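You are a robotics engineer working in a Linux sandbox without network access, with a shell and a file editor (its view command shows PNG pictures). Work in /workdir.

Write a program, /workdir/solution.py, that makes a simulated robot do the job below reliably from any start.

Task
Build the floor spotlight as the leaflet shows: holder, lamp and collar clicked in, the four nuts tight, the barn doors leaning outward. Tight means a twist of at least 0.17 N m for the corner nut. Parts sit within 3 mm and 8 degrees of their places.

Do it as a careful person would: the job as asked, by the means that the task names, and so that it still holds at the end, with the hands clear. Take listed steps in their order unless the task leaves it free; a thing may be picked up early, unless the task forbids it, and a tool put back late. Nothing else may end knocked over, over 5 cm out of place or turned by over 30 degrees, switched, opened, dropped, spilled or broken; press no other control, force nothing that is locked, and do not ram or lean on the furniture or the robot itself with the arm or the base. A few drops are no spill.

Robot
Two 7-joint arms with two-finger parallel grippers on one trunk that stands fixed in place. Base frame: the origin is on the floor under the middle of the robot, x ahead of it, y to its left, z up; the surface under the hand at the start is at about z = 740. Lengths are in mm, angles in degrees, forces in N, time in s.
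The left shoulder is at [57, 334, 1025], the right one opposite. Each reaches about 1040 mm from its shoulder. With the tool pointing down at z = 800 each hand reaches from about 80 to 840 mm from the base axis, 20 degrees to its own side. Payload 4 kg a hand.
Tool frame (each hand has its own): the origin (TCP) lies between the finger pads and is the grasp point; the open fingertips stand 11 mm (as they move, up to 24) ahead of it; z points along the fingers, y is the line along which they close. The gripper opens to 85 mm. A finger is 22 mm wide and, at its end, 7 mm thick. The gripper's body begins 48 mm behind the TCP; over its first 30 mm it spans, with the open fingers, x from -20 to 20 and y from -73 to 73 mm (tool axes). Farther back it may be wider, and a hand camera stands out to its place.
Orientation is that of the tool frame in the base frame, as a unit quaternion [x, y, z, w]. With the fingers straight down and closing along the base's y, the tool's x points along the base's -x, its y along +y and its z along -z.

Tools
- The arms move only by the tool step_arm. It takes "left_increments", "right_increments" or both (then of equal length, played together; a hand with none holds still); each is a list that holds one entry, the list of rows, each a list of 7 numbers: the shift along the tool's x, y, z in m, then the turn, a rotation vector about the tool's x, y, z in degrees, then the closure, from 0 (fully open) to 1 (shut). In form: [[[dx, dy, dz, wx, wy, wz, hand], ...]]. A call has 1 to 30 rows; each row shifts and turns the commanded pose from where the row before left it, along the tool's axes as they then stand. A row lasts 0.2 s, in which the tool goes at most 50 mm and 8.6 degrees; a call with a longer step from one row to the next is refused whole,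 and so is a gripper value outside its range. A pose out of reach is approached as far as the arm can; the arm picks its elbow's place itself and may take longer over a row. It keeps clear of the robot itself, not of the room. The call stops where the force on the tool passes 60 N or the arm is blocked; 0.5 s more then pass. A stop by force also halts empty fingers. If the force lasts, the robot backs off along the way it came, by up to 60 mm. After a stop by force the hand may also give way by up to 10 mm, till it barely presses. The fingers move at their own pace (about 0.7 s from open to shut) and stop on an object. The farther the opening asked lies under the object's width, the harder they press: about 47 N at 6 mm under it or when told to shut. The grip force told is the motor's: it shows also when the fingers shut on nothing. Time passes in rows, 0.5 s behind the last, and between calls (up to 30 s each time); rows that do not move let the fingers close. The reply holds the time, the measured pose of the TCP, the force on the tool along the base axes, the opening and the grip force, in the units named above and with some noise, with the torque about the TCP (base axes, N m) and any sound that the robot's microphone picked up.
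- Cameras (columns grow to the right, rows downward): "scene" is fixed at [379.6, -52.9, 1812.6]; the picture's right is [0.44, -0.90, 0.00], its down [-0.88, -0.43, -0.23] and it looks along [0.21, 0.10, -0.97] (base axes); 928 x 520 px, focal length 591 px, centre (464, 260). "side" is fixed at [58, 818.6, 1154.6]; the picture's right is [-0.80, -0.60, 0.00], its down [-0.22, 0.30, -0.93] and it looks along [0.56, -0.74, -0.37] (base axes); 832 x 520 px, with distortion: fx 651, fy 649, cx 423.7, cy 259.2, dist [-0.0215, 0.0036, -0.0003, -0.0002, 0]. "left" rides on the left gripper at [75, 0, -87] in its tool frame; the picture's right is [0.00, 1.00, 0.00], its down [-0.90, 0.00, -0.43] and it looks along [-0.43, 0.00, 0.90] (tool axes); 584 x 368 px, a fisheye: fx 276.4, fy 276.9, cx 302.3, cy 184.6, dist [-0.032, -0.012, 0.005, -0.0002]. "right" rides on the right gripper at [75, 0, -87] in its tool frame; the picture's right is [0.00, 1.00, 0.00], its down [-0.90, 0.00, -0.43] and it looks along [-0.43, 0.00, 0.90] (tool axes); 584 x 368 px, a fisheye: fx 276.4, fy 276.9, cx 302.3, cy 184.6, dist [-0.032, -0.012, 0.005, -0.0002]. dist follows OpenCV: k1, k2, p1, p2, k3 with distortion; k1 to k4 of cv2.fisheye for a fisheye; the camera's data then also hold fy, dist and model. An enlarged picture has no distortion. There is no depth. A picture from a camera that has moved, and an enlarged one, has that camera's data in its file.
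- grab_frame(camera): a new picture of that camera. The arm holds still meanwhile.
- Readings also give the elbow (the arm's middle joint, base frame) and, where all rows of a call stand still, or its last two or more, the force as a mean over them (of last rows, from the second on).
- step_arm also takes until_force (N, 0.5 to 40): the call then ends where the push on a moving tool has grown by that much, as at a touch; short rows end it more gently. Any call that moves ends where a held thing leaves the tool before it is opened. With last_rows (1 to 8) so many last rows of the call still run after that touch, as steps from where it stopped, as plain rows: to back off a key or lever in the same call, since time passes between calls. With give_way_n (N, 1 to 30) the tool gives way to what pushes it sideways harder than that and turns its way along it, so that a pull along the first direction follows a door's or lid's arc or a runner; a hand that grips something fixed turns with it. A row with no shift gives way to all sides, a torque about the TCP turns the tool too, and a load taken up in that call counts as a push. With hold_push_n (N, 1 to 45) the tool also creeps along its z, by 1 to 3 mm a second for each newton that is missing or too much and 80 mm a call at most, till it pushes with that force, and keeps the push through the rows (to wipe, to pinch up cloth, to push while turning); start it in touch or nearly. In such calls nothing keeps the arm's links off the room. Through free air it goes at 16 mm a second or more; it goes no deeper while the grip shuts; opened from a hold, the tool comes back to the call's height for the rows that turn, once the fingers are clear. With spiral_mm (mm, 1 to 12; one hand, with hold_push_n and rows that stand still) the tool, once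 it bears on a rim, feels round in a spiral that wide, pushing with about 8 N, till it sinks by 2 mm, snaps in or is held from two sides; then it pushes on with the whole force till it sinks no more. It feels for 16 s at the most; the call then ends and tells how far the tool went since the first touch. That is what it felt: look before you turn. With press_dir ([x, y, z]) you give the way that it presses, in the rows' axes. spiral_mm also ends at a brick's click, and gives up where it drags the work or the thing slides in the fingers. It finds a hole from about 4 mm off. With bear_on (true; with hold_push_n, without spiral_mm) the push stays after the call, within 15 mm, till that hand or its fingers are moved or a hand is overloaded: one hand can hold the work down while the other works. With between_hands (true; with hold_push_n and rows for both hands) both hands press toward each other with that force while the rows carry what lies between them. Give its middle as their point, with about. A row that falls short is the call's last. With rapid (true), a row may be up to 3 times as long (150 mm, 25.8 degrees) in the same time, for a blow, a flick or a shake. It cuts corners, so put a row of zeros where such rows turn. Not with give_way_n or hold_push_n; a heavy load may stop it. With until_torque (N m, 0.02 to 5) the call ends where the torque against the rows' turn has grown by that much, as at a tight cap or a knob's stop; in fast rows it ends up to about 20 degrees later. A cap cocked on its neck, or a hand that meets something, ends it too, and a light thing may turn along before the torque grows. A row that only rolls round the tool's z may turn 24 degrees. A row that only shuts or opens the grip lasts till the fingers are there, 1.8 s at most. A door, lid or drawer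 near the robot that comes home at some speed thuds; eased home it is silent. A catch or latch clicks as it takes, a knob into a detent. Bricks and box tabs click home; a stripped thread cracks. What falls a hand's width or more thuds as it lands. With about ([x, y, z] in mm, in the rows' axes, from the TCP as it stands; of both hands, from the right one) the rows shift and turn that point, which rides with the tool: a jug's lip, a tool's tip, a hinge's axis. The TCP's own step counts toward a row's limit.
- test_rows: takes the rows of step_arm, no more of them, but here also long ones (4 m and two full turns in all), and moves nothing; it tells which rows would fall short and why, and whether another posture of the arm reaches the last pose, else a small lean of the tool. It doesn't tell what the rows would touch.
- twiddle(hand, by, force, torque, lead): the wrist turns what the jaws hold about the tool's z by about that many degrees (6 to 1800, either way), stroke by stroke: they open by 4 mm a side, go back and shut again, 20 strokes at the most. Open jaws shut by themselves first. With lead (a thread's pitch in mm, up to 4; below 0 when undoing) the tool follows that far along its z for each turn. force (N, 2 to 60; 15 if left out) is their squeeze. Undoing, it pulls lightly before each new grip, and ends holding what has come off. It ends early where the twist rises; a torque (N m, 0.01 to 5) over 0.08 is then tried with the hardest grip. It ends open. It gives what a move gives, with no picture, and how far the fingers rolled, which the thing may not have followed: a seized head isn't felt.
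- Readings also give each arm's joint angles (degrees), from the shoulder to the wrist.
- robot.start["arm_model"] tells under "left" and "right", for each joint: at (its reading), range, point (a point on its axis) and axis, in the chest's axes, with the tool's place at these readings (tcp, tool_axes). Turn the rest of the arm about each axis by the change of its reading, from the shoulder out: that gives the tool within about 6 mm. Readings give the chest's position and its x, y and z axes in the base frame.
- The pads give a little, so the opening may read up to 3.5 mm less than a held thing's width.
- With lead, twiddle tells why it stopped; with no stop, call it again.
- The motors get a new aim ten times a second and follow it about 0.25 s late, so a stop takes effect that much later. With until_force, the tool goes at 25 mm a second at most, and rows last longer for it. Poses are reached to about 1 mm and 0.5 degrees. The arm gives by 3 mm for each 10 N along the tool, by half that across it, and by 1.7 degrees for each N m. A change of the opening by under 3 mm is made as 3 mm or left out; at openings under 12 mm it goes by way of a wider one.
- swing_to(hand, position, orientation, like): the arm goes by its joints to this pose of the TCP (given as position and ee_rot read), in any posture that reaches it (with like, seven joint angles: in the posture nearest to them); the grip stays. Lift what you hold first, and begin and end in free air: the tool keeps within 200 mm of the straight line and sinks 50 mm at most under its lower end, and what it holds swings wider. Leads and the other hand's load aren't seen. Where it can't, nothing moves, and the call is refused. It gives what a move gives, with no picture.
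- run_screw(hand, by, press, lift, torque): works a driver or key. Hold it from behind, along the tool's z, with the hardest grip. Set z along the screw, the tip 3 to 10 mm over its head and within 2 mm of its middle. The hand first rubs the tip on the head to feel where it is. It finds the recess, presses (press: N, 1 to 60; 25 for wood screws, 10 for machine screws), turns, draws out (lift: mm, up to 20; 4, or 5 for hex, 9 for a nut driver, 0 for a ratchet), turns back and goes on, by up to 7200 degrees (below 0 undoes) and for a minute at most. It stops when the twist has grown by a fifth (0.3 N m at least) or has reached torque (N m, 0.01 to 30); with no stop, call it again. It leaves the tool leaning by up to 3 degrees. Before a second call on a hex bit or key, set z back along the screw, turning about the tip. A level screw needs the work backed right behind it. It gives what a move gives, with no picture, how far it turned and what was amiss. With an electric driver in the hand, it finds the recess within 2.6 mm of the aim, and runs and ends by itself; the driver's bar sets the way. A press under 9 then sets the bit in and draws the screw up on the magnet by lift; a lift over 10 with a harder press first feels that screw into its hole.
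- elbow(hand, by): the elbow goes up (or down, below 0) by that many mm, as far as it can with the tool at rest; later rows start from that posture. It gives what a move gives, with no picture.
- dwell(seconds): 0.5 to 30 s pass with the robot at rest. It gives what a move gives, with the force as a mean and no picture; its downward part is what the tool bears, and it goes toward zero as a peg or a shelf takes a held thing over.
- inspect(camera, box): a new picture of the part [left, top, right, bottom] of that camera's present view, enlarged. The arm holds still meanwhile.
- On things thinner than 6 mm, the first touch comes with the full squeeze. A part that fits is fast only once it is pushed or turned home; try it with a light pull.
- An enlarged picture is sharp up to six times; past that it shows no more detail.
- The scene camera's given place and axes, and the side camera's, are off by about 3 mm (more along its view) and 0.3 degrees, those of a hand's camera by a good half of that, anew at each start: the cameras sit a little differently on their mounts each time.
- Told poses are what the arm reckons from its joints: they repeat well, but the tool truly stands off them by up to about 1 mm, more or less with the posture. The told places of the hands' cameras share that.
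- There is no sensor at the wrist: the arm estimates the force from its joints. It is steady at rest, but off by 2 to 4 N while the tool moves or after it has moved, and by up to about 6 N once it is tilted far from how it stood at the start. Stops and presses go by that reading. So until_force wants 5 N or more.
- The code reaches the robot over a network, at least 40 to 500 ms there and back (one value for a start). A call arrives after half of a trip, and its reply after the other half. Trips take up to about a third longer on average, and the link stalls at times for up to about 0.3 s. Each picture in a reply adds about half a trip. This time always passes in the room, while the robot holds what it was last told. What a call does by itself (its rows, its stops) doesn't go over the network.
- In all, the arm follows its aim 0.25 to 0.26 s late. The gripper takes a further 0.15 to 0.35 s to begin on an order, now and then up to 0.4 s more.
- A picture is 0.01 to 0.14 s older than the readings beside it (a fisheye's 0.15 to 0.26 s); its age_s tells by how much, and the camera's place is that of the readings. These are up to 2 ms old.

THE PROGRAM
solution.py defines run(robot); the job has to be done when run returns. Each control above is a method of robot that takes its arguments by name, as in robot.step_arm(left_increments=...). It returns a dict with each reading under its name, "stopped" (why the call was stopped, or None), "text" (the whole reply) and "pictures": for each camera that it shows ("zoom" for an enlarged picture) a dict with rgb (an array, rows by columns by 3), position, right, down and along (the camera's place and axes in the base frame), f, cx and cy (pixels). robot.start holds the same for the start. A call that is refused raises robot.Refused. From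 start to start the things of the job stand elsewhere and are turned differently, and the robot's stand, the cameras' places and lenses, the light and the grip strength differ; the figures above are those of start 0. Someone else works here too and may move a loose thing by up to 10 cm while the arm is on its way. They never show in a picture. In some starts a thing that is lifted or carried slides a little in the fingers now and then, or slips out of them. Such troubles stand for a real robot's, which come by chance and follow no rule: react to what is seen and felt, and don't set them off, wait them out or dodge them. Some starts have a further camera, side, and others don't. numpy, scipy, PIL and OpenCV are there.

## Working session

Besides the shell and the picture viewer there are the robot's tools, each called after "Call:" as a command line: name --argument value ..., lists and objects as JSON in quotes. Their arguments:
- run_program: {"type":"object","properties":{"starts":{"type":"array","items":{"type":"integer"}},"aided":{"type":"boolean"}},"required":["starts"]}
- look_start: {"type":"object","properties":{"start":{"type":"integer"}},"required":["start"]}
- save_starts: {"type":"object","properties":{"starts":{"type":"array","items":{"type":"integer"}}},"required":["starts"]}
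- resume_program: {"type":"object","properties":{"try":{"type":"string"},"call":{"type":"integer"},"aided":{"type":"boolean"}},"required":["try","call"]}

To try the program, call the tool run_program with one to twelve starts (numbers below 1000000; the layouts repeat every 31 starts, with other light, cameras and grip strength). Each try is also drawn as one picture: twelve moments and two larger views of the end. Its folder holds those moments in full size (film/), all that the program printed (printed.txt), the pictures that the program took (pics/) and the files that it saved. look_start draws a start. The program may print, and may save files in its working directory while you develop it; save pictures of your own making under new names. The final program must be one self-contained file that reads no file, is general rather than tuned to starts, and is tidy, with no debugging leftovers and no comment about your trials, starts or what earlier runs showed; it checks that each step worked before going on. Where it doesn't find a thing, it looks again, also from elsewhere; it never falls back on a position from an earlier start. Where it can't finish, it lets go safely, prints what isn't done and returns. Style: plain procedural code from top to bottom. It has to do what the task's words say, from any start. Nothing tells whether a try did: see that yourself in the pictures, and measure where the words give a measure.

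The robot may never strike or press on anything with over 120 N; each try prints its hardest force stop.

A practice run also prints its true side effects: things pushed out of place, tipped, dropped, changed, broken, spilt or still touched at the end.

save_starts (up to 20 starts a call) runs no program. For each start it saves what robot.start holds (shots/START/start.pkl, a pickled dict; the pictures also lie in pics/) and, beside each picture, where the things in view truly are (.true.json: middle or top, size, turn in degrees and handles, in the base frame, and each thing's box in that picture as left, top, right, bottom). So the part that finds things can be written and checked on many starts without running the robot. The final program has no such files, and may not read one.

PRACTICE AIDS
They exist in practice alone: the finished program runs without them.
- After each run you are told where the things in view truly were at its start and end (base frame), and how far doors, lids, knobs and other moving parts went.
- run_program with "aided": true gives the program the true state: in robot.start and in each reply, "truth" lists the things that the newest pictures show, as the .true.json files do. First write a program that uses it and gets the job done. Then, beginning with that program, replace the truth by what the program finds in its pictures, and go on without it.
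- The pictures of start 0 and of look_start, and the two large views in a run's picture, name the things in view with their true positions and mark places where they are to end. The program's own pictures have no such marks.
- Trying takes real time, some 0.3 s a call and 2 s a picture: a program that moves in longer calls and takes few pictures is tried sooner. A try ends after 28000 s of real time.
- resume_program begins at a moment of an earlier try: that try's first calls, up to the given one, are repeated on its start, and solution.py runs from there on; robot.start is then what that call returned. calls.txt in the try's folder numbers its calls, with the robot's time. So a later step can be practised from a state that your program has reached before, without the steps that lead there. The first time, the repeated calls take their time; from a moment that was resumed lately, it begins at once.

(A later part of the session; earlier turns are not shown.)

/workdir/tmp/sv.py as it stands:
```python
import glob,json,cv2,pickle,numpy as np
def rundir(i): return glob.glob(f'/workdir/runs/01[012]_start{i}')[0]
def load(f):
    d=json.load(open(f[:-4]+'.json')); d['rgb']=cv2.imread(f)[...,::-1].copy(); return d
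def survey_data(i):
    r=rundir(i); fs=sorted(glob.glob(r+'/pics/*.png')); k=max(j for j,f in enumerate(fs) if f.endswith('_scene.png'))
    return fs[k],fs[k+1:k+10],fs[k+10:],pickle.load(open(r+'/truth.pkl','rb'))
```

View /workdir/start0/pics/000_scene.png

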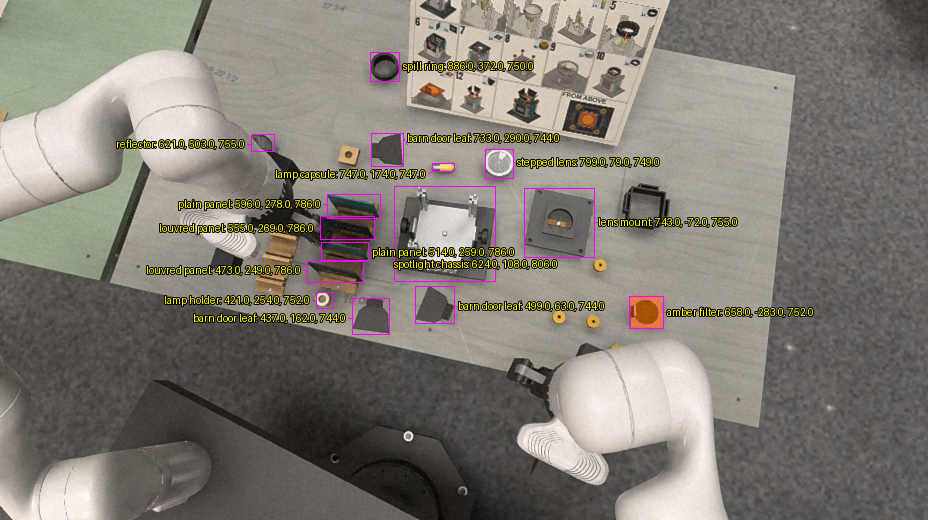

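```bash
cd /workdir && cat dev/e3.py; echo -----; cat tmp/m4.py; echo -----; cat dev/e6.py; echo ----; cat tmp/f1.py | sed -n 1,60p; ls runs; cat dev/mont.py
```

```text
CAM=shift(75,0,-87)@turn_y(-25.47)@turn_z(90)
def zoom(h,P,half):
    c=state['robot'].start['pictures'][h]; d=carry(inv(tool(h)@CAM),P); r=np.hypot(d[0],d[1]); t=np.arctan2(r,d[2]); k=c['dist']
    td=t*(1+k[0]*t**2+k[1]*t**4+k[2]*t**6); u=np.array([c['cx'],c['cy']])+c['f']*td*d[:2]/max(r,1e-9); s=c['f']*half/norm(d)
    return call('inspect',camera=h,box=[float(max(0,u[0]-s)),float(max(0,u[1]-s)),float(min(584,u[0]+s)),float(min(368,u[1]+s))])['pictures']['zoom']
def look_pose(P,dist,yaw,off):
    T=turn_z(yaw)@turn_y(25.47-off)@DOWN
    return placed(T@CAM,np.array(P)-(T@CAM)[:3,2]*dist)@inv(CAM)
def go(h,T):
    t0=time.time();T0=state['readings']['time']
    a=state['aim'][h]; 
    if a[2,3]<960: line(h,placed(a,[a[0,3],a[1,3],960]))
    U=placed(T,[T[0,3],T[1,3],max(T[2,3],960)])
    if posture(h,U) is None: return False
    w=way(h,state['aim'][h],U)
    if w is None: print('swing'); swing(h,U)
    else: r=follow(h,w); print(len(w),r['stopped'],end=' ')
    if U[2,3]>T[2,3]: line(h,T)
    print(err(h,T),(reading(h,'joint angles')-posture(h,T)).round(),round(state['readings']['time']-T0,1),round(time.time()-t0,1))
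    return True
def run(robot):
    boot(robot); out=[]; print(time.ctime())
    tr={t['name']:np.array(t['centre']) for t in robot.start['truth']}
    ch=tr['spotlight chassis']
    def safe(T):
        H=carry(T,[[x,y,15] for x in (-12,12) for y in (-55,55)]+[[x,y,-48] for x in (-25,25) for y in (-75,75)]+[[95,y,-80] for y in (-20,20)])
        near=norm(H[:,:2]-ch[:2])<170; pan=norm(H[:,:2]-tr['plain panel'][:2])<190
        return (H[:,2]>np.where(near,890,np.where(pan,845,800))).all() and H[:,0].max()<840
    def shots(h,name,C,half,n,dist=200):
        C=np.array(C,float); c=[]
        for off in (12,30,45,58):
            for yaw in range(-180,180,20):
                T=look_pose(C,dist,yaw,off)
                if safe(T) and posture(h,T) is not None and posture(h,placed(T,[T[0,3],T[1,3],max(T[2,3],960)])) is not None: c.append((yaw,off,T,(T@CAM)[:3,2]))
        if not c: print(name,'none'); return
        sel=[c[0]]
        while len(sel)<min(n,len(c)): sel.append(max(c,key=lambda a:min(norm(a[3]-b[3]) for b in sel)))
        sel.sort(key=lambda a:posture(h,a[2])[6])
        for yaw,off,T,_ in sel:
            print(name,yaw,off,end=' ')
            go(h,T); out.append(dict(name=name,hand=h,pic=zoom(h,C,half),pose=tool(h),yaw=yaw,off=off))
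    park=lambda h: go(h,shift(230,SIDE[h]*480,1080)@turn_z(-SIDE[h]*45)@DOWN)
    if abs(ch[0]-568)<2:
        park('left')
        shots('right','mount',tr['lens mount'],85,4,240)
        shots('right','lens',tr['stepped lens'],40,4)
        shots('right','filter',tr['amber filter'],50,4)
        park('right')
        shots('left','lamp',tr['lamp capsule'],32,4)
        shots('left','ring',tr['spill ring'],40,3)
        park('left')
    else:
        h='left'; rng=np.random.default_rng(0)
        for k in range(6):
            T=shift(*rng.uniform([400,100,950],[620,400,1000]))@turn_z(rng.uniform(60,300))@DOWN
            go(h,T)
            for j in range(4):
                e=T@inv(tool(h)); a=state['aim'][h]
                line(h,placed(e@a,a[:3,3]+T[:3,3]-tool(h)[:3,3])); print('   corr',err(h,T),err(h,state['aim'][h]))
            for j in range(3):
                d=T[:3,3]-tool(h)[:3,3]
                T=shift(z=-8)@T; line(h,shift(*d)@shift(z=-8)@state['aim'][h],4); print('   down',err(h,T),err(h,state['aim'][h]))
        park('left');park('right')
        for y in (-250,-150): pass
    call('grab_frame',camera='scene')
    pickle.dump(out,open('geo.pkl','wb')); print(time.ctime())
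-----
src=open('/workdir/dev/meas.py').read()
exec(src.replace("G0=pickle.load","#"))
G=pickle.load(open('/workdir/runs/009_start0/geo.pkl','rb'))
c=pickle.load(open('/workdir/tmp/c0left.pkl','rb')); CL=shift(*c[:3])@turn(c[3:])
ims=[]
def collar(p):
    f=lathe([(p['i'],0),(p['o'],0),(p['o'],p['h']),(p['i'],p['h']),(p['i'],0)],4)
    o=p['o']
    r=lambda w,a,b,z:np.array([(-w,a,z),(w,a,z),(w,b,z),(-w,b,z)])
    pk=loft([r(p['sw'],p['s0'],p['s1'],p['pz']+2),r(p['pw'],o,p['po'],p['pz']),r(p['pw'],o,p['po'],p['ph']),r(p['sw'],p['s0'],p['s1'],p['ph']),r(p['sw'],p['s0'],p['s1'],p['pz']+2)],False)
    return f+round_about(pk)
P=dict(i=29.5,o=32.5,h=26,sw=16,s0=33,s1=37.5,pz=7,pw=19,po=40,ph=24)
pics=pics_of(G,['collar']); sh=shape_of(collar(P)); best=0
def hit(p,u,z):
    ray=p['pose'][:3,:3]@np.r_[(np.array(u)-p['centre'])/p['f'],1]; return p['pose'][:3,3]+ray*(z-p['pose'][2,3])/ray[2]
k=584/520
for u in ((137,240),(309,353),(168,437),(2,353)): print(hit(pics[0],np.array(u)*k,766))
q=[hit(pics[1],np.array(u)*k,766) for u in ((130,305),(364,316),(328,425),(138,418))]; print(q)
ce=np.mean(q,0); pose=shift(ce[0],ce[1],740)@turn_z(heading(q[1]-q[0]))
P,pose,sh,C=bundle(collar,P,list(P),pose,pics,play=(3,3,.01,.01,.01,2),camfree=True,widths=(1.2,1,.7,.5,.4,.3,.25))
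for p in pics: ims.append(overlay(sh,pose,p,k=2)[330:1100,0:950])
def fingers(p):
    w=p['w']/2; t=p['tip']; r=p['r']; a=p['a']
    out=[(-a,t-p['L']),(a,t-p['L']),(a,t-r),(a-r*.29,t-r*.29),(a-r,t),(-a+r,t),(-a+r*.29,t-r*.29),(-a,t-r)]
    f=moved(turn_x(90),prism(out,w,w+p['t1'])+prism(out,w+p['t1'],w+p['t']))
    return round_about(f,2)
for x in G:
    if x['name']=='fingers':
        p=as_picture(x['pic'],CL); print(inv(x['pose'])@camera_pose(x['pic']) if x['w']>80 else '')
        P=dict(w=max(float(x['w']),.1),tip=np.interp(x['w'],[0,10,30,45,58,72,85],[23.9,24,23.4,21.5,19.1,15.5,10.9]),r=3,a=11,L=37.5,t1=1.25,t=7.5)
        P,pose,sh,C=bundle(fingers,P,['w','tip','L','t1','t','r'],x['pose'],[p],play=(1,1,.01,.01,.01,.01),widths=(1,.7,.5,.4,.3,.25,.2,.15),jit=.01,sp=1.1)
        print(x['w'],(inv(x['pose'])@pose)[:3,3])
        if x['w'] >80 or 39<x['w']<41: ims.append(overlay(sh,pose,p,k=2)[150:920,100:1050])
mont('/workdir/tmp/m.png',ims,2,700)
-----
src=open('/workdir/dev/e3.py').read(); exec(src[:src.index('def run')])
def run(robot):
    boot(robot)
    out=[]
    for h in HANDS:
        for w in (85,45):
            set_grip(h,w); call('dwell',seconds=.5)
            out.append(dict(hand=h,pic=zoom(h,tool(h)[:3,3],60 if w>50 else 42),pose=tool(h),w=reading(h,'grip_width')))
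    pickle.dump(out,open('fingers.pkl','wb'))
    for h in HANDS:
        P=shift(197,SIDE[h]*706,960)@turn_z(180+SIDE[h]*70)@DOWN
        r=follow(h,arc(h,tool(h),P)); r=call('elbow',hand=h,by=200); print(err(h,P)[:3],reading(h,'joint angles')[2])
    r=call('grab_frame',camera='scene'); tr=r['truth']; c=r['pictures']['scene']
    pickle.dump(tr,open('truth.pkl','wb'))
    H,W=c['rgb'].shape[:2]
    for i in range(3):
        for j in range(3):
            call('inspect',camera='scene',box=[W*j/3,H*i/3,W*(j+1)/3,H*(i+1)/3])
    for t in tr:
        if t['name'] in ('barn door leaf','lens mount','lamp capsule') and t['tilt'] not in (0,114,90):
            d=np.array(t['centre'])-c['position']; u=c['cx']+c['f']*(d@c['right'])/(d@c['along']); v=c['cy']+c['f']*(d@c['down'])/(d@c['along'])
            u=np.clip(u,78,W-78); v=np.clip(v,44,H-44)
            call('inspect',camera='scene',box=[float(x) for x in (u-77.3,v-43.3,u+77.3,v+43.3)])
----
for f in ('p1_arm','p2_mesh','p3_parts','p4_find','dbg'): exec(open(f'/workdir/dev/{f}.py').read())
import sys; sys.path[:0]=['/workdir/tmp','/workdir/dev']
from sv import *; from mont import mont
def table_of(view,tints):
    like=cv2.erode(np.uint8(likeness(tints,((-.15,.15),(-.04,.04),(-.04,.04)))>.5),np.ones((3,3)))
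    a,b=project(view,[[450,500,740],[850,-200,740]]).astype(int); mid=np.s_[a[1]:b[1],a[0]:b[0]]
    g=view['image'][...,1]
    like&=g>.6*np.percentile(g[mid],70)
    lab=cv2.connectedComponents(like)[1]
    k=np.argmax(np.bincount(lab[mid].ravel())[1:])+1
    return cv2.fillConvexPoly(np.zeros_like(like),cv2.convexHull(cv2.findNonZero(np.uint8(lab==k))),1)>0
def find_all(pics,kinds):
    view=plan_view(pics,(-50,-750),(1250,1150),1.5); tints=tints_of(view); layers=edge_layers(view['image']); free=table_of(view,tints)
    table=free.copy()
    for kind in kinds:
        t0=time.time(); K=KINDS[kind]; sh=SHAPES[kind]
        paint=likeness(tints,K['colour'])*free
        size=int(1.3*radius_of(sh)/1.5)
        region=(cv2.blur(paint,(size,size))>.15)&(cv2.blur(np.float32(free),(size,size))>.3)
        poses=search(kind,usual_lies(kind),view,layers,paint,region); t1=time.time()
        new=pick_out(kind,poses,K['count'],pics,view,paint,(5,5,5 if kind in('mount','leaflet') else .5,.5,.5,5))
        for t in new:
            m=silhouette(sh,t['pose'],view)
            free&=~(m&(paint>.3) if K['colour'] is WOOD else m)
        state['things']+=new
        print(kind,[round(t['score'],2) for t in new],'%.1f+%.1f'%(t1-t0,time.time()-t1),end='; ')
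    print()
    return view
def draw(view,k=1.5):
    im=cv2.resize(view['image'].astype(np.uint8)[...,::-1],None,fx=k,fy=k)
    for t in state['things']:
        sh=SHAPES[t['kind']]; c=visible_edges(sh,t['pose'],view)
        for u in (project(view,carry(t['pose'],sh['points'][c]))+.5)*k: cv2.circle(im,(int(u[0]),int(u[1])),0,(0,0,255),-1)
    P=(project(view,np.array([centre_of(t) for t in state['things'] if t['kind']!='leaflet']))*k).astype(int); a=np.maximum(P.min(0)-70,0); b=P.max(0)+(200,70)
    im=np.rot90(im[a[1]:b[1],a[0]:b[0]]).copy()
    for t in state['things']:
        u=project(view,centre_of(t))*k-a; cv2.putText(im,t['kind'][:4],(int(u[1])+10,im.shape[0]-int(u[0])-15),0,.4,(255,0,0),1)
    return im
if __name__=='__main__':
  ims=[]
  for i in map(int,sys.argv[1:]):
    s,t,_,tr=survey_data(i); pics=[as_picture(load(f)) for f in t]; state['things']=[]
    view=find_all(pics,list(KINDS)[:-2]); ims.append(draw(view,1.3))
  mont('/workdir/tmp/m.png',ims,2)
003_start3
005_start0
006_start0
007_start11
007_start16
008_start0
009_start0
010_start0
010_start1
010_start10
010_start11
010_start2
010_start3
010_start4
010_start5
010_start6
010_start7
010_start8
010_start9
011_start12
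011_start13
011_start14
011_start15
011_start16
011_start17
011_start18
011_start19
011_start20
011_start21
012_start22
012_start23
012_start24
012_start25
012_start26
012_start27
012_start28
012_start29
012_start30
import cv2,sys,numpy as np,os
def mont(out,files,cols,h=None,label=True):
    ims=[cv2.imread(f) if isinstance(f,str) else f for f in files]
    if h: ims=[cv2.resize(i,(int(i.shape[1]*h/i.shape[0]),h),interpolation=cv2.INTER_AREA) for i in ims]
    H=max(i.shape[0] for i in ims);W=max(i.shape[1] for i in ims)
    rows=-(-len(ims)//cols); M=np.zeros((rows*H,cols*W,3),np.uint8)
    for k,i in enumerate(ims):
        y,x=k//cols*H,k%cols*W; M[y:y+i.shape[0],x:x+i.shape[1]]=i
        if label and isinstance(files[k],str): cv2.putText(M,os.path.basename(files[k])[:-4],(x+3,y+14),0,.45,(0,255,255),1)
    cv2.imwrite(out,M)
if __name__=='__main__':
    mont('/workdir/tmp/m.png',sys.argv[3:],int(sys.argv[1]),int(sys.argv[2]) or None)
```

```bash
cd /workdir && cat tmp/a.txt tmp/b.txt | cut -c1-600; ls runs/012_start22 runs/012_start22/pics; cat runs/012_start22/calls.txt; cat runs/012_start22/printed.txt | head
```

```text
{'chassis': 44, 'holder': 176, 'reflector': 154, 'ring': 154, 'lens': 154, 'nut': 176, 'lamp': 172, 'louvred panel': 180, 'plain panel': 180, 'mount': 22, 'collar': 148, 'filter': 176, 'leaf': 560} 2.846496105194092
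0 [612, 719] hold:lD0/w24/g12/c1 refl:lD0/w56/g25/c1 lamp:lH0/w13/g16/c8 ring:lR30/w56/g7/c6 louv:lD0/w3/g17/c1 louv:lD0/w3/g17/c1 plai:lD0/w3/g25/c1 plai:lD0/w3/g25/c1 moun:rD8/w58/g25/c1 nut:rD0/w22/g24/c2 nut:rD0/w22/g25/c1 nut:rR0/w22/g19/c5 nut:lD0/w22/g25/c1 lens:lD17/w54/g15/c2 coll:rD17/w82/g25/c2 filt:rD17/w20/g25/c2 leaf:lH8/w30/g13/c8 leaf:lH8/w30/g6/c8 leaf:lH8/w30/g19/c14 leaf:lH8/w30/g25/c8 19
1 [617, 562] hold:rD0/w24/g18/c1 refl:lD0/w56/g21/c1 lamp:rHH60/w15/g2/c17 ring:lR30/w56/g22/c6 louv:lD0/w3/g17/c1 louv:lD0/w3/g17/c1 plai:lD0/w3/g25/c1 plai:lD0/w3/g25/c1 moun:rD0/w58/g25/c1 nut:rD0/w22/g25/c1 nut:rD0/w22/g25/c1 nut:rD0/w22/g21/c1 nut:rR8/w22/g15/c6 lens:rD0/w54/g25/c2 coll:rD0/w82/g25/c1 filt:rD17/w4/g25/c2 leaf:lH8/w30/g15/c8 leaf:NOPICK leaf:lH8/w30/g25/c9 leaf:lH8/w30/g21/c9 18
2 [620, 692] hold:lD0/w24/g8/c2 refl:lD0/w56/g25/c1 lamp:lH8/w13/g25/c8 ring:lD17/w56/g25/c2 louv:lD0/w3/g17/c1 louv:lD0/w3/g17/c1 plai:lD0/w3/g25/c1 plai:lD0/w3/g25/c1 moun:lD0/w58/g25/c1 nut:rR0/w22/g25/c5 nut:rD0/w22/g25/c2 nut:rD0/w22/g25/c1 nut:lD0/w22/g16/c2 lens:lD0/w54/g25/c2 coll:rD8/w82/g25/c1 filt:lD0/w4/g25/c2 leaf:lH8/w30/g2/c10 leaf:lH8/w30/g13/c8 leaf:lH1/w30/g2/c10 leaf:lH1/w30/g5/c10 15
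3 [455, 822] hold:lD8/w24/g25/c1 refl:lD0/w56/g18/c1 lamp:NOPICK ring:lD0/w56/g24/c1 louv:lD0/w3/g17/c1 louv:lD0/w3/g17/c1 plai:lD0/w3/g25/c1 plai:lD0/w3/g25/c1 moun:lD1/w58/g23/c1 nut:lD0/w22/g25/c1 nut:lD0/w22/g25/c1 nut:lD0/w22/g25/c1 nut:lD0/w22/g25/c1 lens:lD0/w54/g25/c2 coll:lD17/w82/g25/c1 filt:lD0/w4/g25/c2 leaf:lH8/w30/g11/c8 leaf:NOPICK leaf:lH8/w30/g25/c14 leaf:lHH0/w30/g25/c15 12
4 [471, 753] hold:lD8/w24/g8/c2 refl:lD0/w56/g22/c1 lamp:lH8/w13/g8/c9 ring:lD0/w56/g25/c1 louv:lD0/w3/g17/c1 louv:lD0/w3/g17/c1 plai:lD0/w3/g25/c1 plai:lD0/w3/g25/c1 moun:lD0/w58/g25/c1 nut:lD0/w22/g13/c2 nut:rD0/w22/g25/c2 nut:lD0/w22/g25/c1 nut:lD0/w22/g25/c1 lens:lD8/w54/g25/c2 coll:rD30/w82/g25/c2 filt:lD0/w4/g25/c1 leaf:rH8/w30/g4/c9 leaf:lH8/w30/g25/c8 leaf:NONE leaf:lHH8/w30/g25/c14 14
5 [721, 742] hold:lR30/w24/g25/c6 refl:lD8/w56/g19/c1 lamp:lH8/w13/g25/c8 ring:lR60/w56/g25/c7 louv:lD8/w3/g14/c1 louv:lD30/w3/g13/c3 plai:lD17/w3/g24/c1 plai:lD8/w3/g25/c1 moun:rD17/w58/g13/c1 nut:lD0/w22/g21/c1 nut:rD0/w22/g25/c1 nut:NOSEAT nut:NOSEAT lens:lD17/w54/g19/c2 coll:rD17/w82/g25/c2 filt:rD17/w20/g25/c2 leaf:lH8/w30/g25/c8 leaf:NOPICK leaf:rH8/w30/g25/c10 leaf:lH27/w30/g5/c10 12
6 [592, 721] hold:lD8/w24/g15/c1 refl:lD17/w56/g22/c2 lamp:lH8/w13/g12/c9 ring:lD0/w56/g25/c1 louv:lD0/w3/g17/c1 louv:lD0/w3/g17/c1 plai:lD0/w3/g25/c1 plai:lD0/w3/g25/c1 moun:rD8/w58/g25/c1 nut:lD0/w22/g25/c1 nut:lD0/w22/g24/c1 nut:lD0/w22/g16/c1 nut:lD0/w22/g25/c1 lens:lD8/w54/g17/c2 coll:rD8/w82/g25/c1 filt:lD0/w4/g25/c1 leaf:lH8/w30/g2/c9 leaf:lH17/w30/g25/c9 leaf:lH8/w30/g24/c9 leaf:lH6/w59/g13/c10 14
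7 [645, 613] hold:lD8/w24/g25/c2 refl:lD0/w56/g25/c1 lamp:NOPICK ring:lD0/w56/g12/c1 louv:rD8/w3/g14/c1 louv:lD0/w3/g17/c1 plai:lD8/w3/g25/c1 plai:lD0/w3/g25/c1 moun:rD8/w58/g25/c1 nut:rD0/w22/g25/c1 nut:rD0/w22/g25/c1 nut:lD0/w22/g16/c1 nut:lD0/w22/g5/c2 lens:rD0/w54/g25/c2 coll:rD0/w82/g25/c1 filt:rD8/w4/g25/c2 leaf:lH8/w30/g25/c8 leaf:lH8/w30/g24/c9 leaf:lH0/w30/g25/c8 leaf:lH18/w30/g23/c8 12
8 [673, 780] hold:lD0/w24/g9/c1 refl:lD0/w56/g24/c1 lamp:NOPICK ring:lD17/w56/g12/c2 louv:lD0/w3/g17/c1 louv:lD8/w3/g14/c1 plai:lD0/w3/g25/c1 plai:lD17/w3/g25/c1 moun:rD17/w58/g25/c1 nut:rR0/w22/g21/c6 nut:lD0/w22/g11/c2 nut:rR0/w22/g25/c5 nut:NOSEAT lens:lD0/w54/g25/c2 coll:rD17/w82/g25/c2 filt:lD8/w4/g25/c1 leaf:lH8/w30/g6/c9 leaf:lH0/w30/g9/c8 leaf:lH8/w30/g17/c8 leaf:lHH11/w30/g25/c14 14
9 [529, 722] hold:lD0/w24/g14/c1 refl:lD0/w56/g25/c1 lamp:rH8/w13/g4/c9 ring:lD0/w56/g23/c1 louv:lD0/w3/g17/c1 louv:lD0/w3/g17/c1 plai:lD0/w3/g25/c1 plai:lD0/w3/g25/c1 moun:lD8/w58/g25/c1 nut:rR0/w22/g25/c5 nut:lD0/w22/g25/c1 nut:lD0/w22/g4/c2 nut:lD0/w22/g19/c1 lens:lD0/w54/g25/c2 coll:lD0/w82/g25/c1 filt:lD0/w4/g25/c1 leaf:lH8/w30/g25/c8 leaf:NOPICK leaf:lH30/w59/g12/c14 leaf:lH19/w59/g25/c10 14
10 [575, 734] hold:lD0/w24/g17/c1 refl:lD17/w56/g25/c2 lamp:lH17/w13/g2/c10 ring:lD0/w56/g15/c1 louv:lD0/w3/g17/c1 louv:lD0/w3/g17/c1 plai:lD0/w3/g25/c1 plai:lD0/w3/g25/c1 moun:rD16/w58/g25/c1 nut:lD0/w22/g25/c1 nut:rR0/w22/g25/c5 nut:rR17/w22/g11/c6 nut:lR17/w22/g15/c6 lens:rD8/w54/g25/c2 coll:lD0/w82/g25/c1 filt:lD8/w4/g25/c1 leaf:lH8/w30/g22/c8 leaf:NOPICK leaf:lH8/w30/g25/c9 leaf:NONE 16
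11 [640, 574] hold:rD0/w24/g11/c1 refl:lD0/w56/g20/c1 lamp:lH0/w13/g13/c8 ring:lD0/w56/g25/c1 louv:rD0/w3/g17/c1 louv:lD0/w3/g17/c1 plai:rD0/w3/g25/c1 plai:lD0/w3/g25/c1 moun:rD1/w58/g25/c1 nut:rD0/w22/g25/c1 nut:rD0/w22/g25/c1 nut:rD0/w22/g25/c1 nut:rR8/w22/g16/c6 lens:rD0/w54/g25/c2 coll:rD0/w82/g25/c1 filt:rD0/w4/g25/c1 leaf:lH8/w30/g25/c8 leaf:lH8/w30/g25/c8 leaf:lH17/w30/g10/c10 leaf:lH8/w30/g25/c8 16
12 [604, 715] hold:lD0/w24/g13/c1 refl:lD0/w56/g25/c1 lamp:rH17/w13/g11/c9 ring:lD0/w56/g20/c1 louv:lD0/w3/g17/c1 louv:lD0/w3/g17/c1 plai:lD0/w3/g25/c1 plai:lD0/w3/g25/c1 moun:lD0/w58/g25/c1 nut:rD0/w22/g25/c1 nut:lD0/w22/g25/c1 nut:lD0/w22/g22/c2 nut:lD0/w22/g25/c1 lens:lD0/w54/g25/c2 coll:rD8/w82/g25/c1 filt:rR8/w58/g25/c5 leaf:lH8/w30/g13/c8 leaf:lH8/w30/g25/c9 leaf:lH9/w59/g5/c11 leaf:rH4/w30/g24/c9 16
13 [540, 792] hold:lD0/w24/g16/c1 refl:lD0/w56/g13/c1 lamp:lH17/w15/g14/c14 ring:lD8/w56/g22/c1 louv:lD0/w3/g17/c1 louv:lD0/w3/g17/c1 plai:lD0/w3/g25/c1 plai:lD0/w3/g25/c1 moun:lD17/w58/g25/c1 nut:lR17/w22/g9/c6 nut:lD0/w22/g25/c1 nut:lD0/w22/g11/c2 nut:lD0/w22/g25/c1 lens:lD0/w54/g25/c2 coll:lD17/w82/g25/c2 filt:lD8/w4/g25/c1 leaf:lH8/w30/g25/c8 leaf:lH8/w30/g22/c9 leaf:lH17/w30/g25/c11 leaf:lHH8/w30/g25/c15 18
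14 [651, 651] hold:lD0/w24/g18/c1 refl:lD0/w56/g25/c1 lamp:lH30/w13/g7/c9 ring:lD0/w56/g25/c1 louv:lD0/w3/g17/c1 louv:lD8/w3/g14/c1 plai:lD0/w3/g25/c1 plai:lD8/w3/g25/c1 moun:rD0/w58/g25/c1 nut:lD0/w22/g25/c2 nut:lD0/w22/g25/c1 nut:lD0/w22/g25/c1 nut:rD0/w22/g25/c2 lens:rD0/w54/g25/c2 coll:rD0/w82/g25/c1 filt:rD0/w4/g25/c1 leaf:lH8/w30/g4/c8 leaf:lH8/w30/g24/c8 leaf:lH8/w30/g25/c9 leaf:rH10/w30/g5/c10 14
15 [571, 610] hold:lD0/w24/g25/c1 refl:lD0/w56/g25/c1 lamp:lHH45/w15/g4/c16 ring:lD8/w56/g23/c1 louv:lD0/w3/g17/c1 louv:lD0/w3/g17/c1 plai:lD0/w3/g25/c1 plai:lD0/w3/g25/c1 moun:rD0/w58/g25/c1 nut:lD0/w22/g24/c2 nut:lD0/w22/g13/c2 nut:lD0/w22/g25/c1 nut:lD0/w22/g17/c1 lens:rD0/w54/g20/c2 coll:rD0/w82/g25/c1 filt:rD0/w4/g25/c1 leaf:lH8/w30/g24/c8 leaf:lH8/w30/g16/c8 leaf:lH0/w30/g25/c9 leaf:rH8/w30/g25/c9 18
{'chassis': 44, 'holder': 176, 'reflector': 154, 'ring': 154, 'lens': 154, 'nut': 176, 'lamp': 172, 'louvred panel': 180, 'plain panel': 180, 'mount': 22, 'collar': 148, 'filter': 176, 'leaf': 560} 2.790416955947876
16 [405, 883] hold:lD0/w24/g7/c2 refl:lD17/w56/g6/c3 lamp:lHH8/w15/g5/c14 ring:rH37/w56/g25/c8 louv:lD8/w3/g14/c2 louv:lD0/w3/g17/c1 plai:lD8/w3/g25/c1 plai:lD0/w3/g25/c1 moun:lD8/w58/g25/c1 nut:lD0/w22/g25/c1 nut:lD0/w22/g25/c1 nut:lD0/w22/g25/c1 nut:lD0/w22/g20/c1 lens:lD8/w54/g15/c2 coll:lD1/w82/g11/c1 filt:lD0/w4/g25/c1 leaf:lH0/w30/g11/c9 leaf:lH8/w30/g25/c8 leaf:NOPICK 13
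17 [591, 763] hold:lD0/w24/g11/c1 refl:lD0/w56/g25/c1 lamp:lH8/w13/g2/c10 ring:lD0/w56/g25/c1 louv:lD0/w3/g17/c1 louv:lD0/w3/g17/c1 plai:lD0/w3/g25/c1 plai:lD0/w3/g25/c1 moun:lD2/w58/g25/c1 nut:lD0/w22/g21/c1 nut:lD0/w22/g25/c1 nut:rR0/w22/g25/c5 nut:lD0/w22/g25/c1 lens:lD0/w54/g25/c2 coll:rD17/w82/g25/c1 filt:rD45/w4/g25/c4 leaf:NONE leaf:lH8/w30/g25/c8 leaf:rH12/w59/g16/c9 14
18 [682, 651] hold:lR30/w24/g16/c6 refl:lD8/w56/g15/c1 lamp:lH8/w13/g10/c8 ring:lR45/w56/g25/c6 louv:lD0/w3/g17/c1 louv:rD8/w3/g14/c1 plai:lD8/w3/g25/c1 plai:rD8/w3/g25/c1 moun:rD1/w58/g25/c1 nut:rD0/w22/g25/c1 nut:rD0/w22/g25/c1 nut:rD0/w22/g22/c1 nut:NOSEAT lens:rD0/w54/g20/c2 coll:rD0/w82/g25/c1 filt:rD0/w4/g25/c2 leaf:lH0/w30/g9/c8 leaf:lH8/w30/g25/c8 leaf:lH8/w30/g25/c9 leaf:NOPICK 14
19 [751, 677] hold:lR30/w24/g8/c6 refl:lD17/w56/g13/c2 lamp:NOPICK ring:lD17/w56/g18/c2 louv:rD0/w3/g17/c1 louv:rD17/w3/g12/c2 plai:rD30/w3/g23/c2 plai:rD8/w3/g25/c1 moun:rD2/w58/g11/c1 nut:rD0/w22/g25/c1 nut:rD0/w22/g24/c1 nut:NOSEAT nut:NOSEAT lens:rD0/w54/g25/c2 coll:rD0/w82/g25/c1 filt:rD17/w4/g25/c2 leaf:lH8/w30/g15/c8 leaf:lH8/w30/g25/c8 leaf:NOSEAT leaf:NOPICK 11
20 [703, 607] hold:lD8/w24/g22/c1 refl:lD17/w56/g25/c2 lamp:rHH45/w15/g2/c16 ring:lD8/w56/g25/c1 louv:rD0/w3/g17/c1 louv:rD0/w3/g17/c1 plai:rD0/w3/g25/c1 plai:lD0/w3/g25/c1 moun:rD1/w58/g13/c1 nut:rD0/w22/g25/c2 nut:rR17/w22/g25/c6 nut:rD0/w22/g25/c1 nut:rD0/w22/g25/c1 lens:rD0/w54/g19/c2 coll:rD0/w82/g25/c1 filt:lD8/w4/g25/c1 leaf:lH8/w30/g16/c8 leaf:lH8/w30/g25/c8 leaf:rH1/w30/g4/c9 leaf:NOPICK 15
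21 [764, 685] hold:lR30/w24/g25/c6 refl:lD17/w56/g25/c2 lamp:lH17/w13/g25/c8 ring:lD17/w56/g22/c2 louv:rD8/w3/g14/c1 louv:rD8/w3/g14/c1 plai:rD30/w3/g23/c3 plai:rD0/w3/g25/c1 moun:rD2/w58/g9/c1 nut:rD0/w22/g25/c2 nut:NOSEAT nut:NOSEAT nut:rD0/w22/g25/c1 lens:rD0/w54/g25/c2 coll:rD0/w82/g25/c1 filt:lD17/w4/g22/c2 leaf:lH8/w30/g25/c8 leaf:NOSEAT leaf:rH8/w30/g4/c9 leaf:lHH17/w59/g5/c15 12
22 [725, 655] hold:rD0/w24/g14/c1 refl:rD0/w56/g25/c1 lamp:lH8/w13/g25/c8 ring:lD17/w56/g25/c2 louv:lD8/w3/g14/c1 louv:rD8/w3/g14/c1 plai:lD17/w3/g24/c1 plai:rD8/w3/g25/c1 moun:rD0/w58/g25/c1 nut:rD0/w22/g25/c2 nut:rD0/w22/g25/c1 nut:rD0/w22/g12/c2 nut:NOSEAT lens:rD0/w54/g25/c2 coll:rD0/w82/g25/c1 filt:rD8/w4/g2/c3 leaf:lH8/w30/g25/c8 leaf:NOPICK leaf:lH17/w30/g5/c10 leaf:lH22/w59/g2/c13 12
23 [601, 606] hold:lD0/w24/g23/c1 refl:lR30/w56/g22/c6 lamp:NONE ring:lD0/w56/g25/c1 louv:lD0/w3/g17/c1 louv:lD0/w3/g17/c1 plai:lD0/w3/g25/c1 plai:lD0/w3/g25/c1 moun:rD1/w58/g25/c1 nut:rD0/w22/g23/c1 nut:rD0/w22/g25/c1 nut:rD0/w22/g25/c1 nut:rD0/w22/g25/c2 lens:rD0/w54/g25/c2 coll:rD0/w82/g25/c1 filt:lD17/w4/g20/c2 leaf:lH8/w30/g16/c8 leaf:rH8/w30/g25/c8 leaf:lH30/w30/g25/c9 leaf:NOPICK 14
24 [723, 675] hold:lD8/w24/g25/c1 refl:lD8/w56/g22/c1 lamp:lH8/w13/g15/c8 ring:lD8/w56/g19/c1 louv:rD0/w3/g17/c1 louv:rD17/w3/g12/c2 plai:lD17/w3/g24/c1 plai:lD8/w3/g25/c1 moun:rD0/w58/g25/c1 nut:rD0/w22/g25/c1 nut:rD0/w22/g25/c1 nut:rD0/w22/g25/c2 nut:NOSEAT lens:rD0/w54/g25/c2 coll:rD0/w82/g25/c1 filt:rD8/w4/g25/c1 leaf:NOPICK leaf:lH45/w30/g2/c11 leaf:NOPICK leaf:NONE 10
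25 [638, 598] hold:lD8/w24/g7/c2 refl:lD0/w56/g25/c1 lamp:lHH45/w15/g8/c15 ring:lD8/w56/g25/c1 louv:lD0/w3/g17/c1 louv:lD8/w3/g14/c1 plai:lD0/w3/g25/c1 plai:lD8/w3/g25/c1 moun:rD1/w58/g25/c1 nut:rD0/w22/g25/c1 nut:rD0/w22/g21/c1 nut:lD0/w22/g19/c1 nut:rD0/w22/g16/c1 lens:rD0/w54/g25/c2 coll:rD0/w82/g25/c1 filt:rD0/w4/g25/c1 leaf:lH8/w30/g25/c8 leaf:NONE leaf:lH45/w30/g16/c10 leaf:rH16/w30/g23/c9 14
26 [590, 732] hold:lD0/w24/g25/c1 refl:lD0/w56/g23/c1 lamp:lH8/w13/g25/c8 ring:lD17/w56/g18/c2 louv:lD0/w3/g17/c1 louv:lD0/w3/g17/c1 plai:lD0/w3/g25/c1 plai:lD0/w3/g25/c1 moun:rD8/w58/g25/c1 nut:lD0/w22/g25/c1 nut:rD0/w22/g25/c1 nut:rD0/w22/g25/c2 nut:lD0/w22/g24/c1 lens:lD0/w54/g22/c2 coll:lD0/w82/g25/c1 filt:rD17/w4/g25/c2 leaf:lH8/w30/g25/c8 leaf:NONE leaf:lH17/w30/g8/c9 leaf:rH3/w30/g18/c11 13
27 [449, 690] hold:lD0/w24/g17/c2 refl:lD8/w56/g9/c2 lamp:lH17/w13/g15/c9 ring:lD0/w56/g25/c1 louv:lD8/w3/g14/c1 louv:lD0/w3/g17/c1 plai:lD0/w3/g25/c1 plai:lD0/w3/g25/c1 moun:lD1/w58/g25/c1 nut:lD0/w22/g19/c2 nut:rD0/w22/g25/c1 nut:lD0/w22/g25/c1 nut:lD0/w22/g21/c1 lens:rD8/w54/g25/c2 coll:lD0/w82/g25/c1 filt:rD17/w4/g25/c2 leaf:lH8/w30/g2/c9 leaf:lH8/w30/g25/c8 leaf:lH8/w30/g25/c14 leaf:lH14/w59/g13/c13 15
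28 [619, 655] hold:lD8/w24/g24/c1 refl:lD0/w56/g22/c1 lamp:NOPICK ring:lD0/w56/g25/c1 louv:lD0/w3/g17/c1 louv:lD0/w3/g17/c1 plai:lD0/w3/g25/c1 plai:lD0/w3/g25/c1 moun:rD0/w58/g25/c1 nut:rD0/w22/g25/c1 nut:rD0/w22/g25/c1 nut:rD0/w22/g8/c2 nut:lD0/w22/g25/c1 lens:rD17/w54/g25/c2 coll:lD1/w82/g25/c1 filt:rD8/w4/g25/c2 leaf:lH8/w30/g25/c8 leaf:lH8/w30/g22/c8 leaf:lH8/w30/g25/c9 leaf:lH8/w30/g25/c8 13
29 [684, 555] hold:rD8/w24/g24/c1 refl:lD17/w56/g25/c2 lamp:rH8/w13/g25/c8 ring:lD17/w56/g25/c2 louv:rD0/w3/g17/c1 louv:lD0/w3/g17/c1 plai:rD8/w3/g25/c1 plai:lD0/w3/g25/c1 moun:rD2/w58/g25/c1 nut:rD0/w22/g11/c2 nut:rD0/w22/g23/c1 nut:rD0/w22/g3/c2 nut:rD0/w22/g25/c1 lens:rD30/w54/g21/c3 coll:rD0/w82/g25/c1 filt:rD8/w4/g25/c2 leaf:lH8/w30/g20/c8 leaf:lH8/w30/g25/c8 leaf:lH38/w30/g25/c10 leaf:lH8/w30/g11/c8 13
30 [544, 798] hold:lD0/w24/g14/c1 refl:lD8/w56/g25/c1 lamp:lH17/w15/g25/c14 ring:lD0/w56/g25/c1 louv:lD0/w3/g17/c1 louv:lD0/w3/g17/c1 plai:lD0/w3/g25/c1 plai:lD0/w3/g25/c1 moun:lD1/w58/g25/c1 nut:rR0/w22/g25/c5 nut:lR30/w22/g22/c6 nut:lD0/w22/g18/c1 nut:lD0/w22/g25/c1 lens:lD0/w54/g22/c2 coll:rD45/w82/g17/c3 filt:rD30/w4/g25/c2 leaf:rH30/w30/g3/c10 leaf:rH0/w30/g14/c8 leaf:lH0/w30/g25/c8 leaf:lHH17/w30/g25/c16 18
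runs/012_start22:
calls.txt
film
film.png
fingers.pkl
pics
printed.txt
solution.py
truth.pkl

runs/012_start22/pics:
000_left.json
000_left.png
000_right.json
000_right.png
000_scene.json
000_scene.png
000_side.json
000_side.png
003_zoom.json
003_zoom.png
006_zoom.json
006_zoom.png
010_zoom.json
010_zoom.png
013_zoom.json
013_zoom.png
022_scene.json
022_scene.png
023_zoom.json
023_zoom.png
024_zoom.json
024_zoom.png
025_zoom.json
025_zoom.png
026_zoom.json
026_zoom.png
027_zoom.json
027_zoom.png
028_zoom.json
028_zoom.png
029_zoom.json
029_zoom.png
030_zoom.json
030_zoom.png
031_zoom.json
031_zoom.png
032_zoom.json
032_zoom.png
1 1.3 s step_arm
2 2.4 s dwell
3 2.4 s inspect
4 3.9 s step_arm
5 4.9 s dwell
6 5.0 s inspect
7 5.8 s step_arm
8 6.9 s dwell
9 7.0 s inspect
10 8.4 s step_arm
11 9.5 s dwell
12 9.5 s inspect
13 16.2 s step_arm
14 17.1 s step_arm
15 18.4 s elbow
16 25.0 s step_arm
17 25.9 s step_arm
18 26.8 s elbow
19 26.9 s grab_frame
20 27.0 s inspect
21 27.1 s inspect
22 27.3 s inspect
23 27.4 s inspect
24 27.5 s inspect
25 27.6 s inspect
26 27.7 s inspect
27 27.9 s inspect
28 28.0 s inspect
29 28.1 s inspect
[ 1.2 -0.3 -0.1] 40.2
[-0.5 -0.5  0.1] -20.4
```

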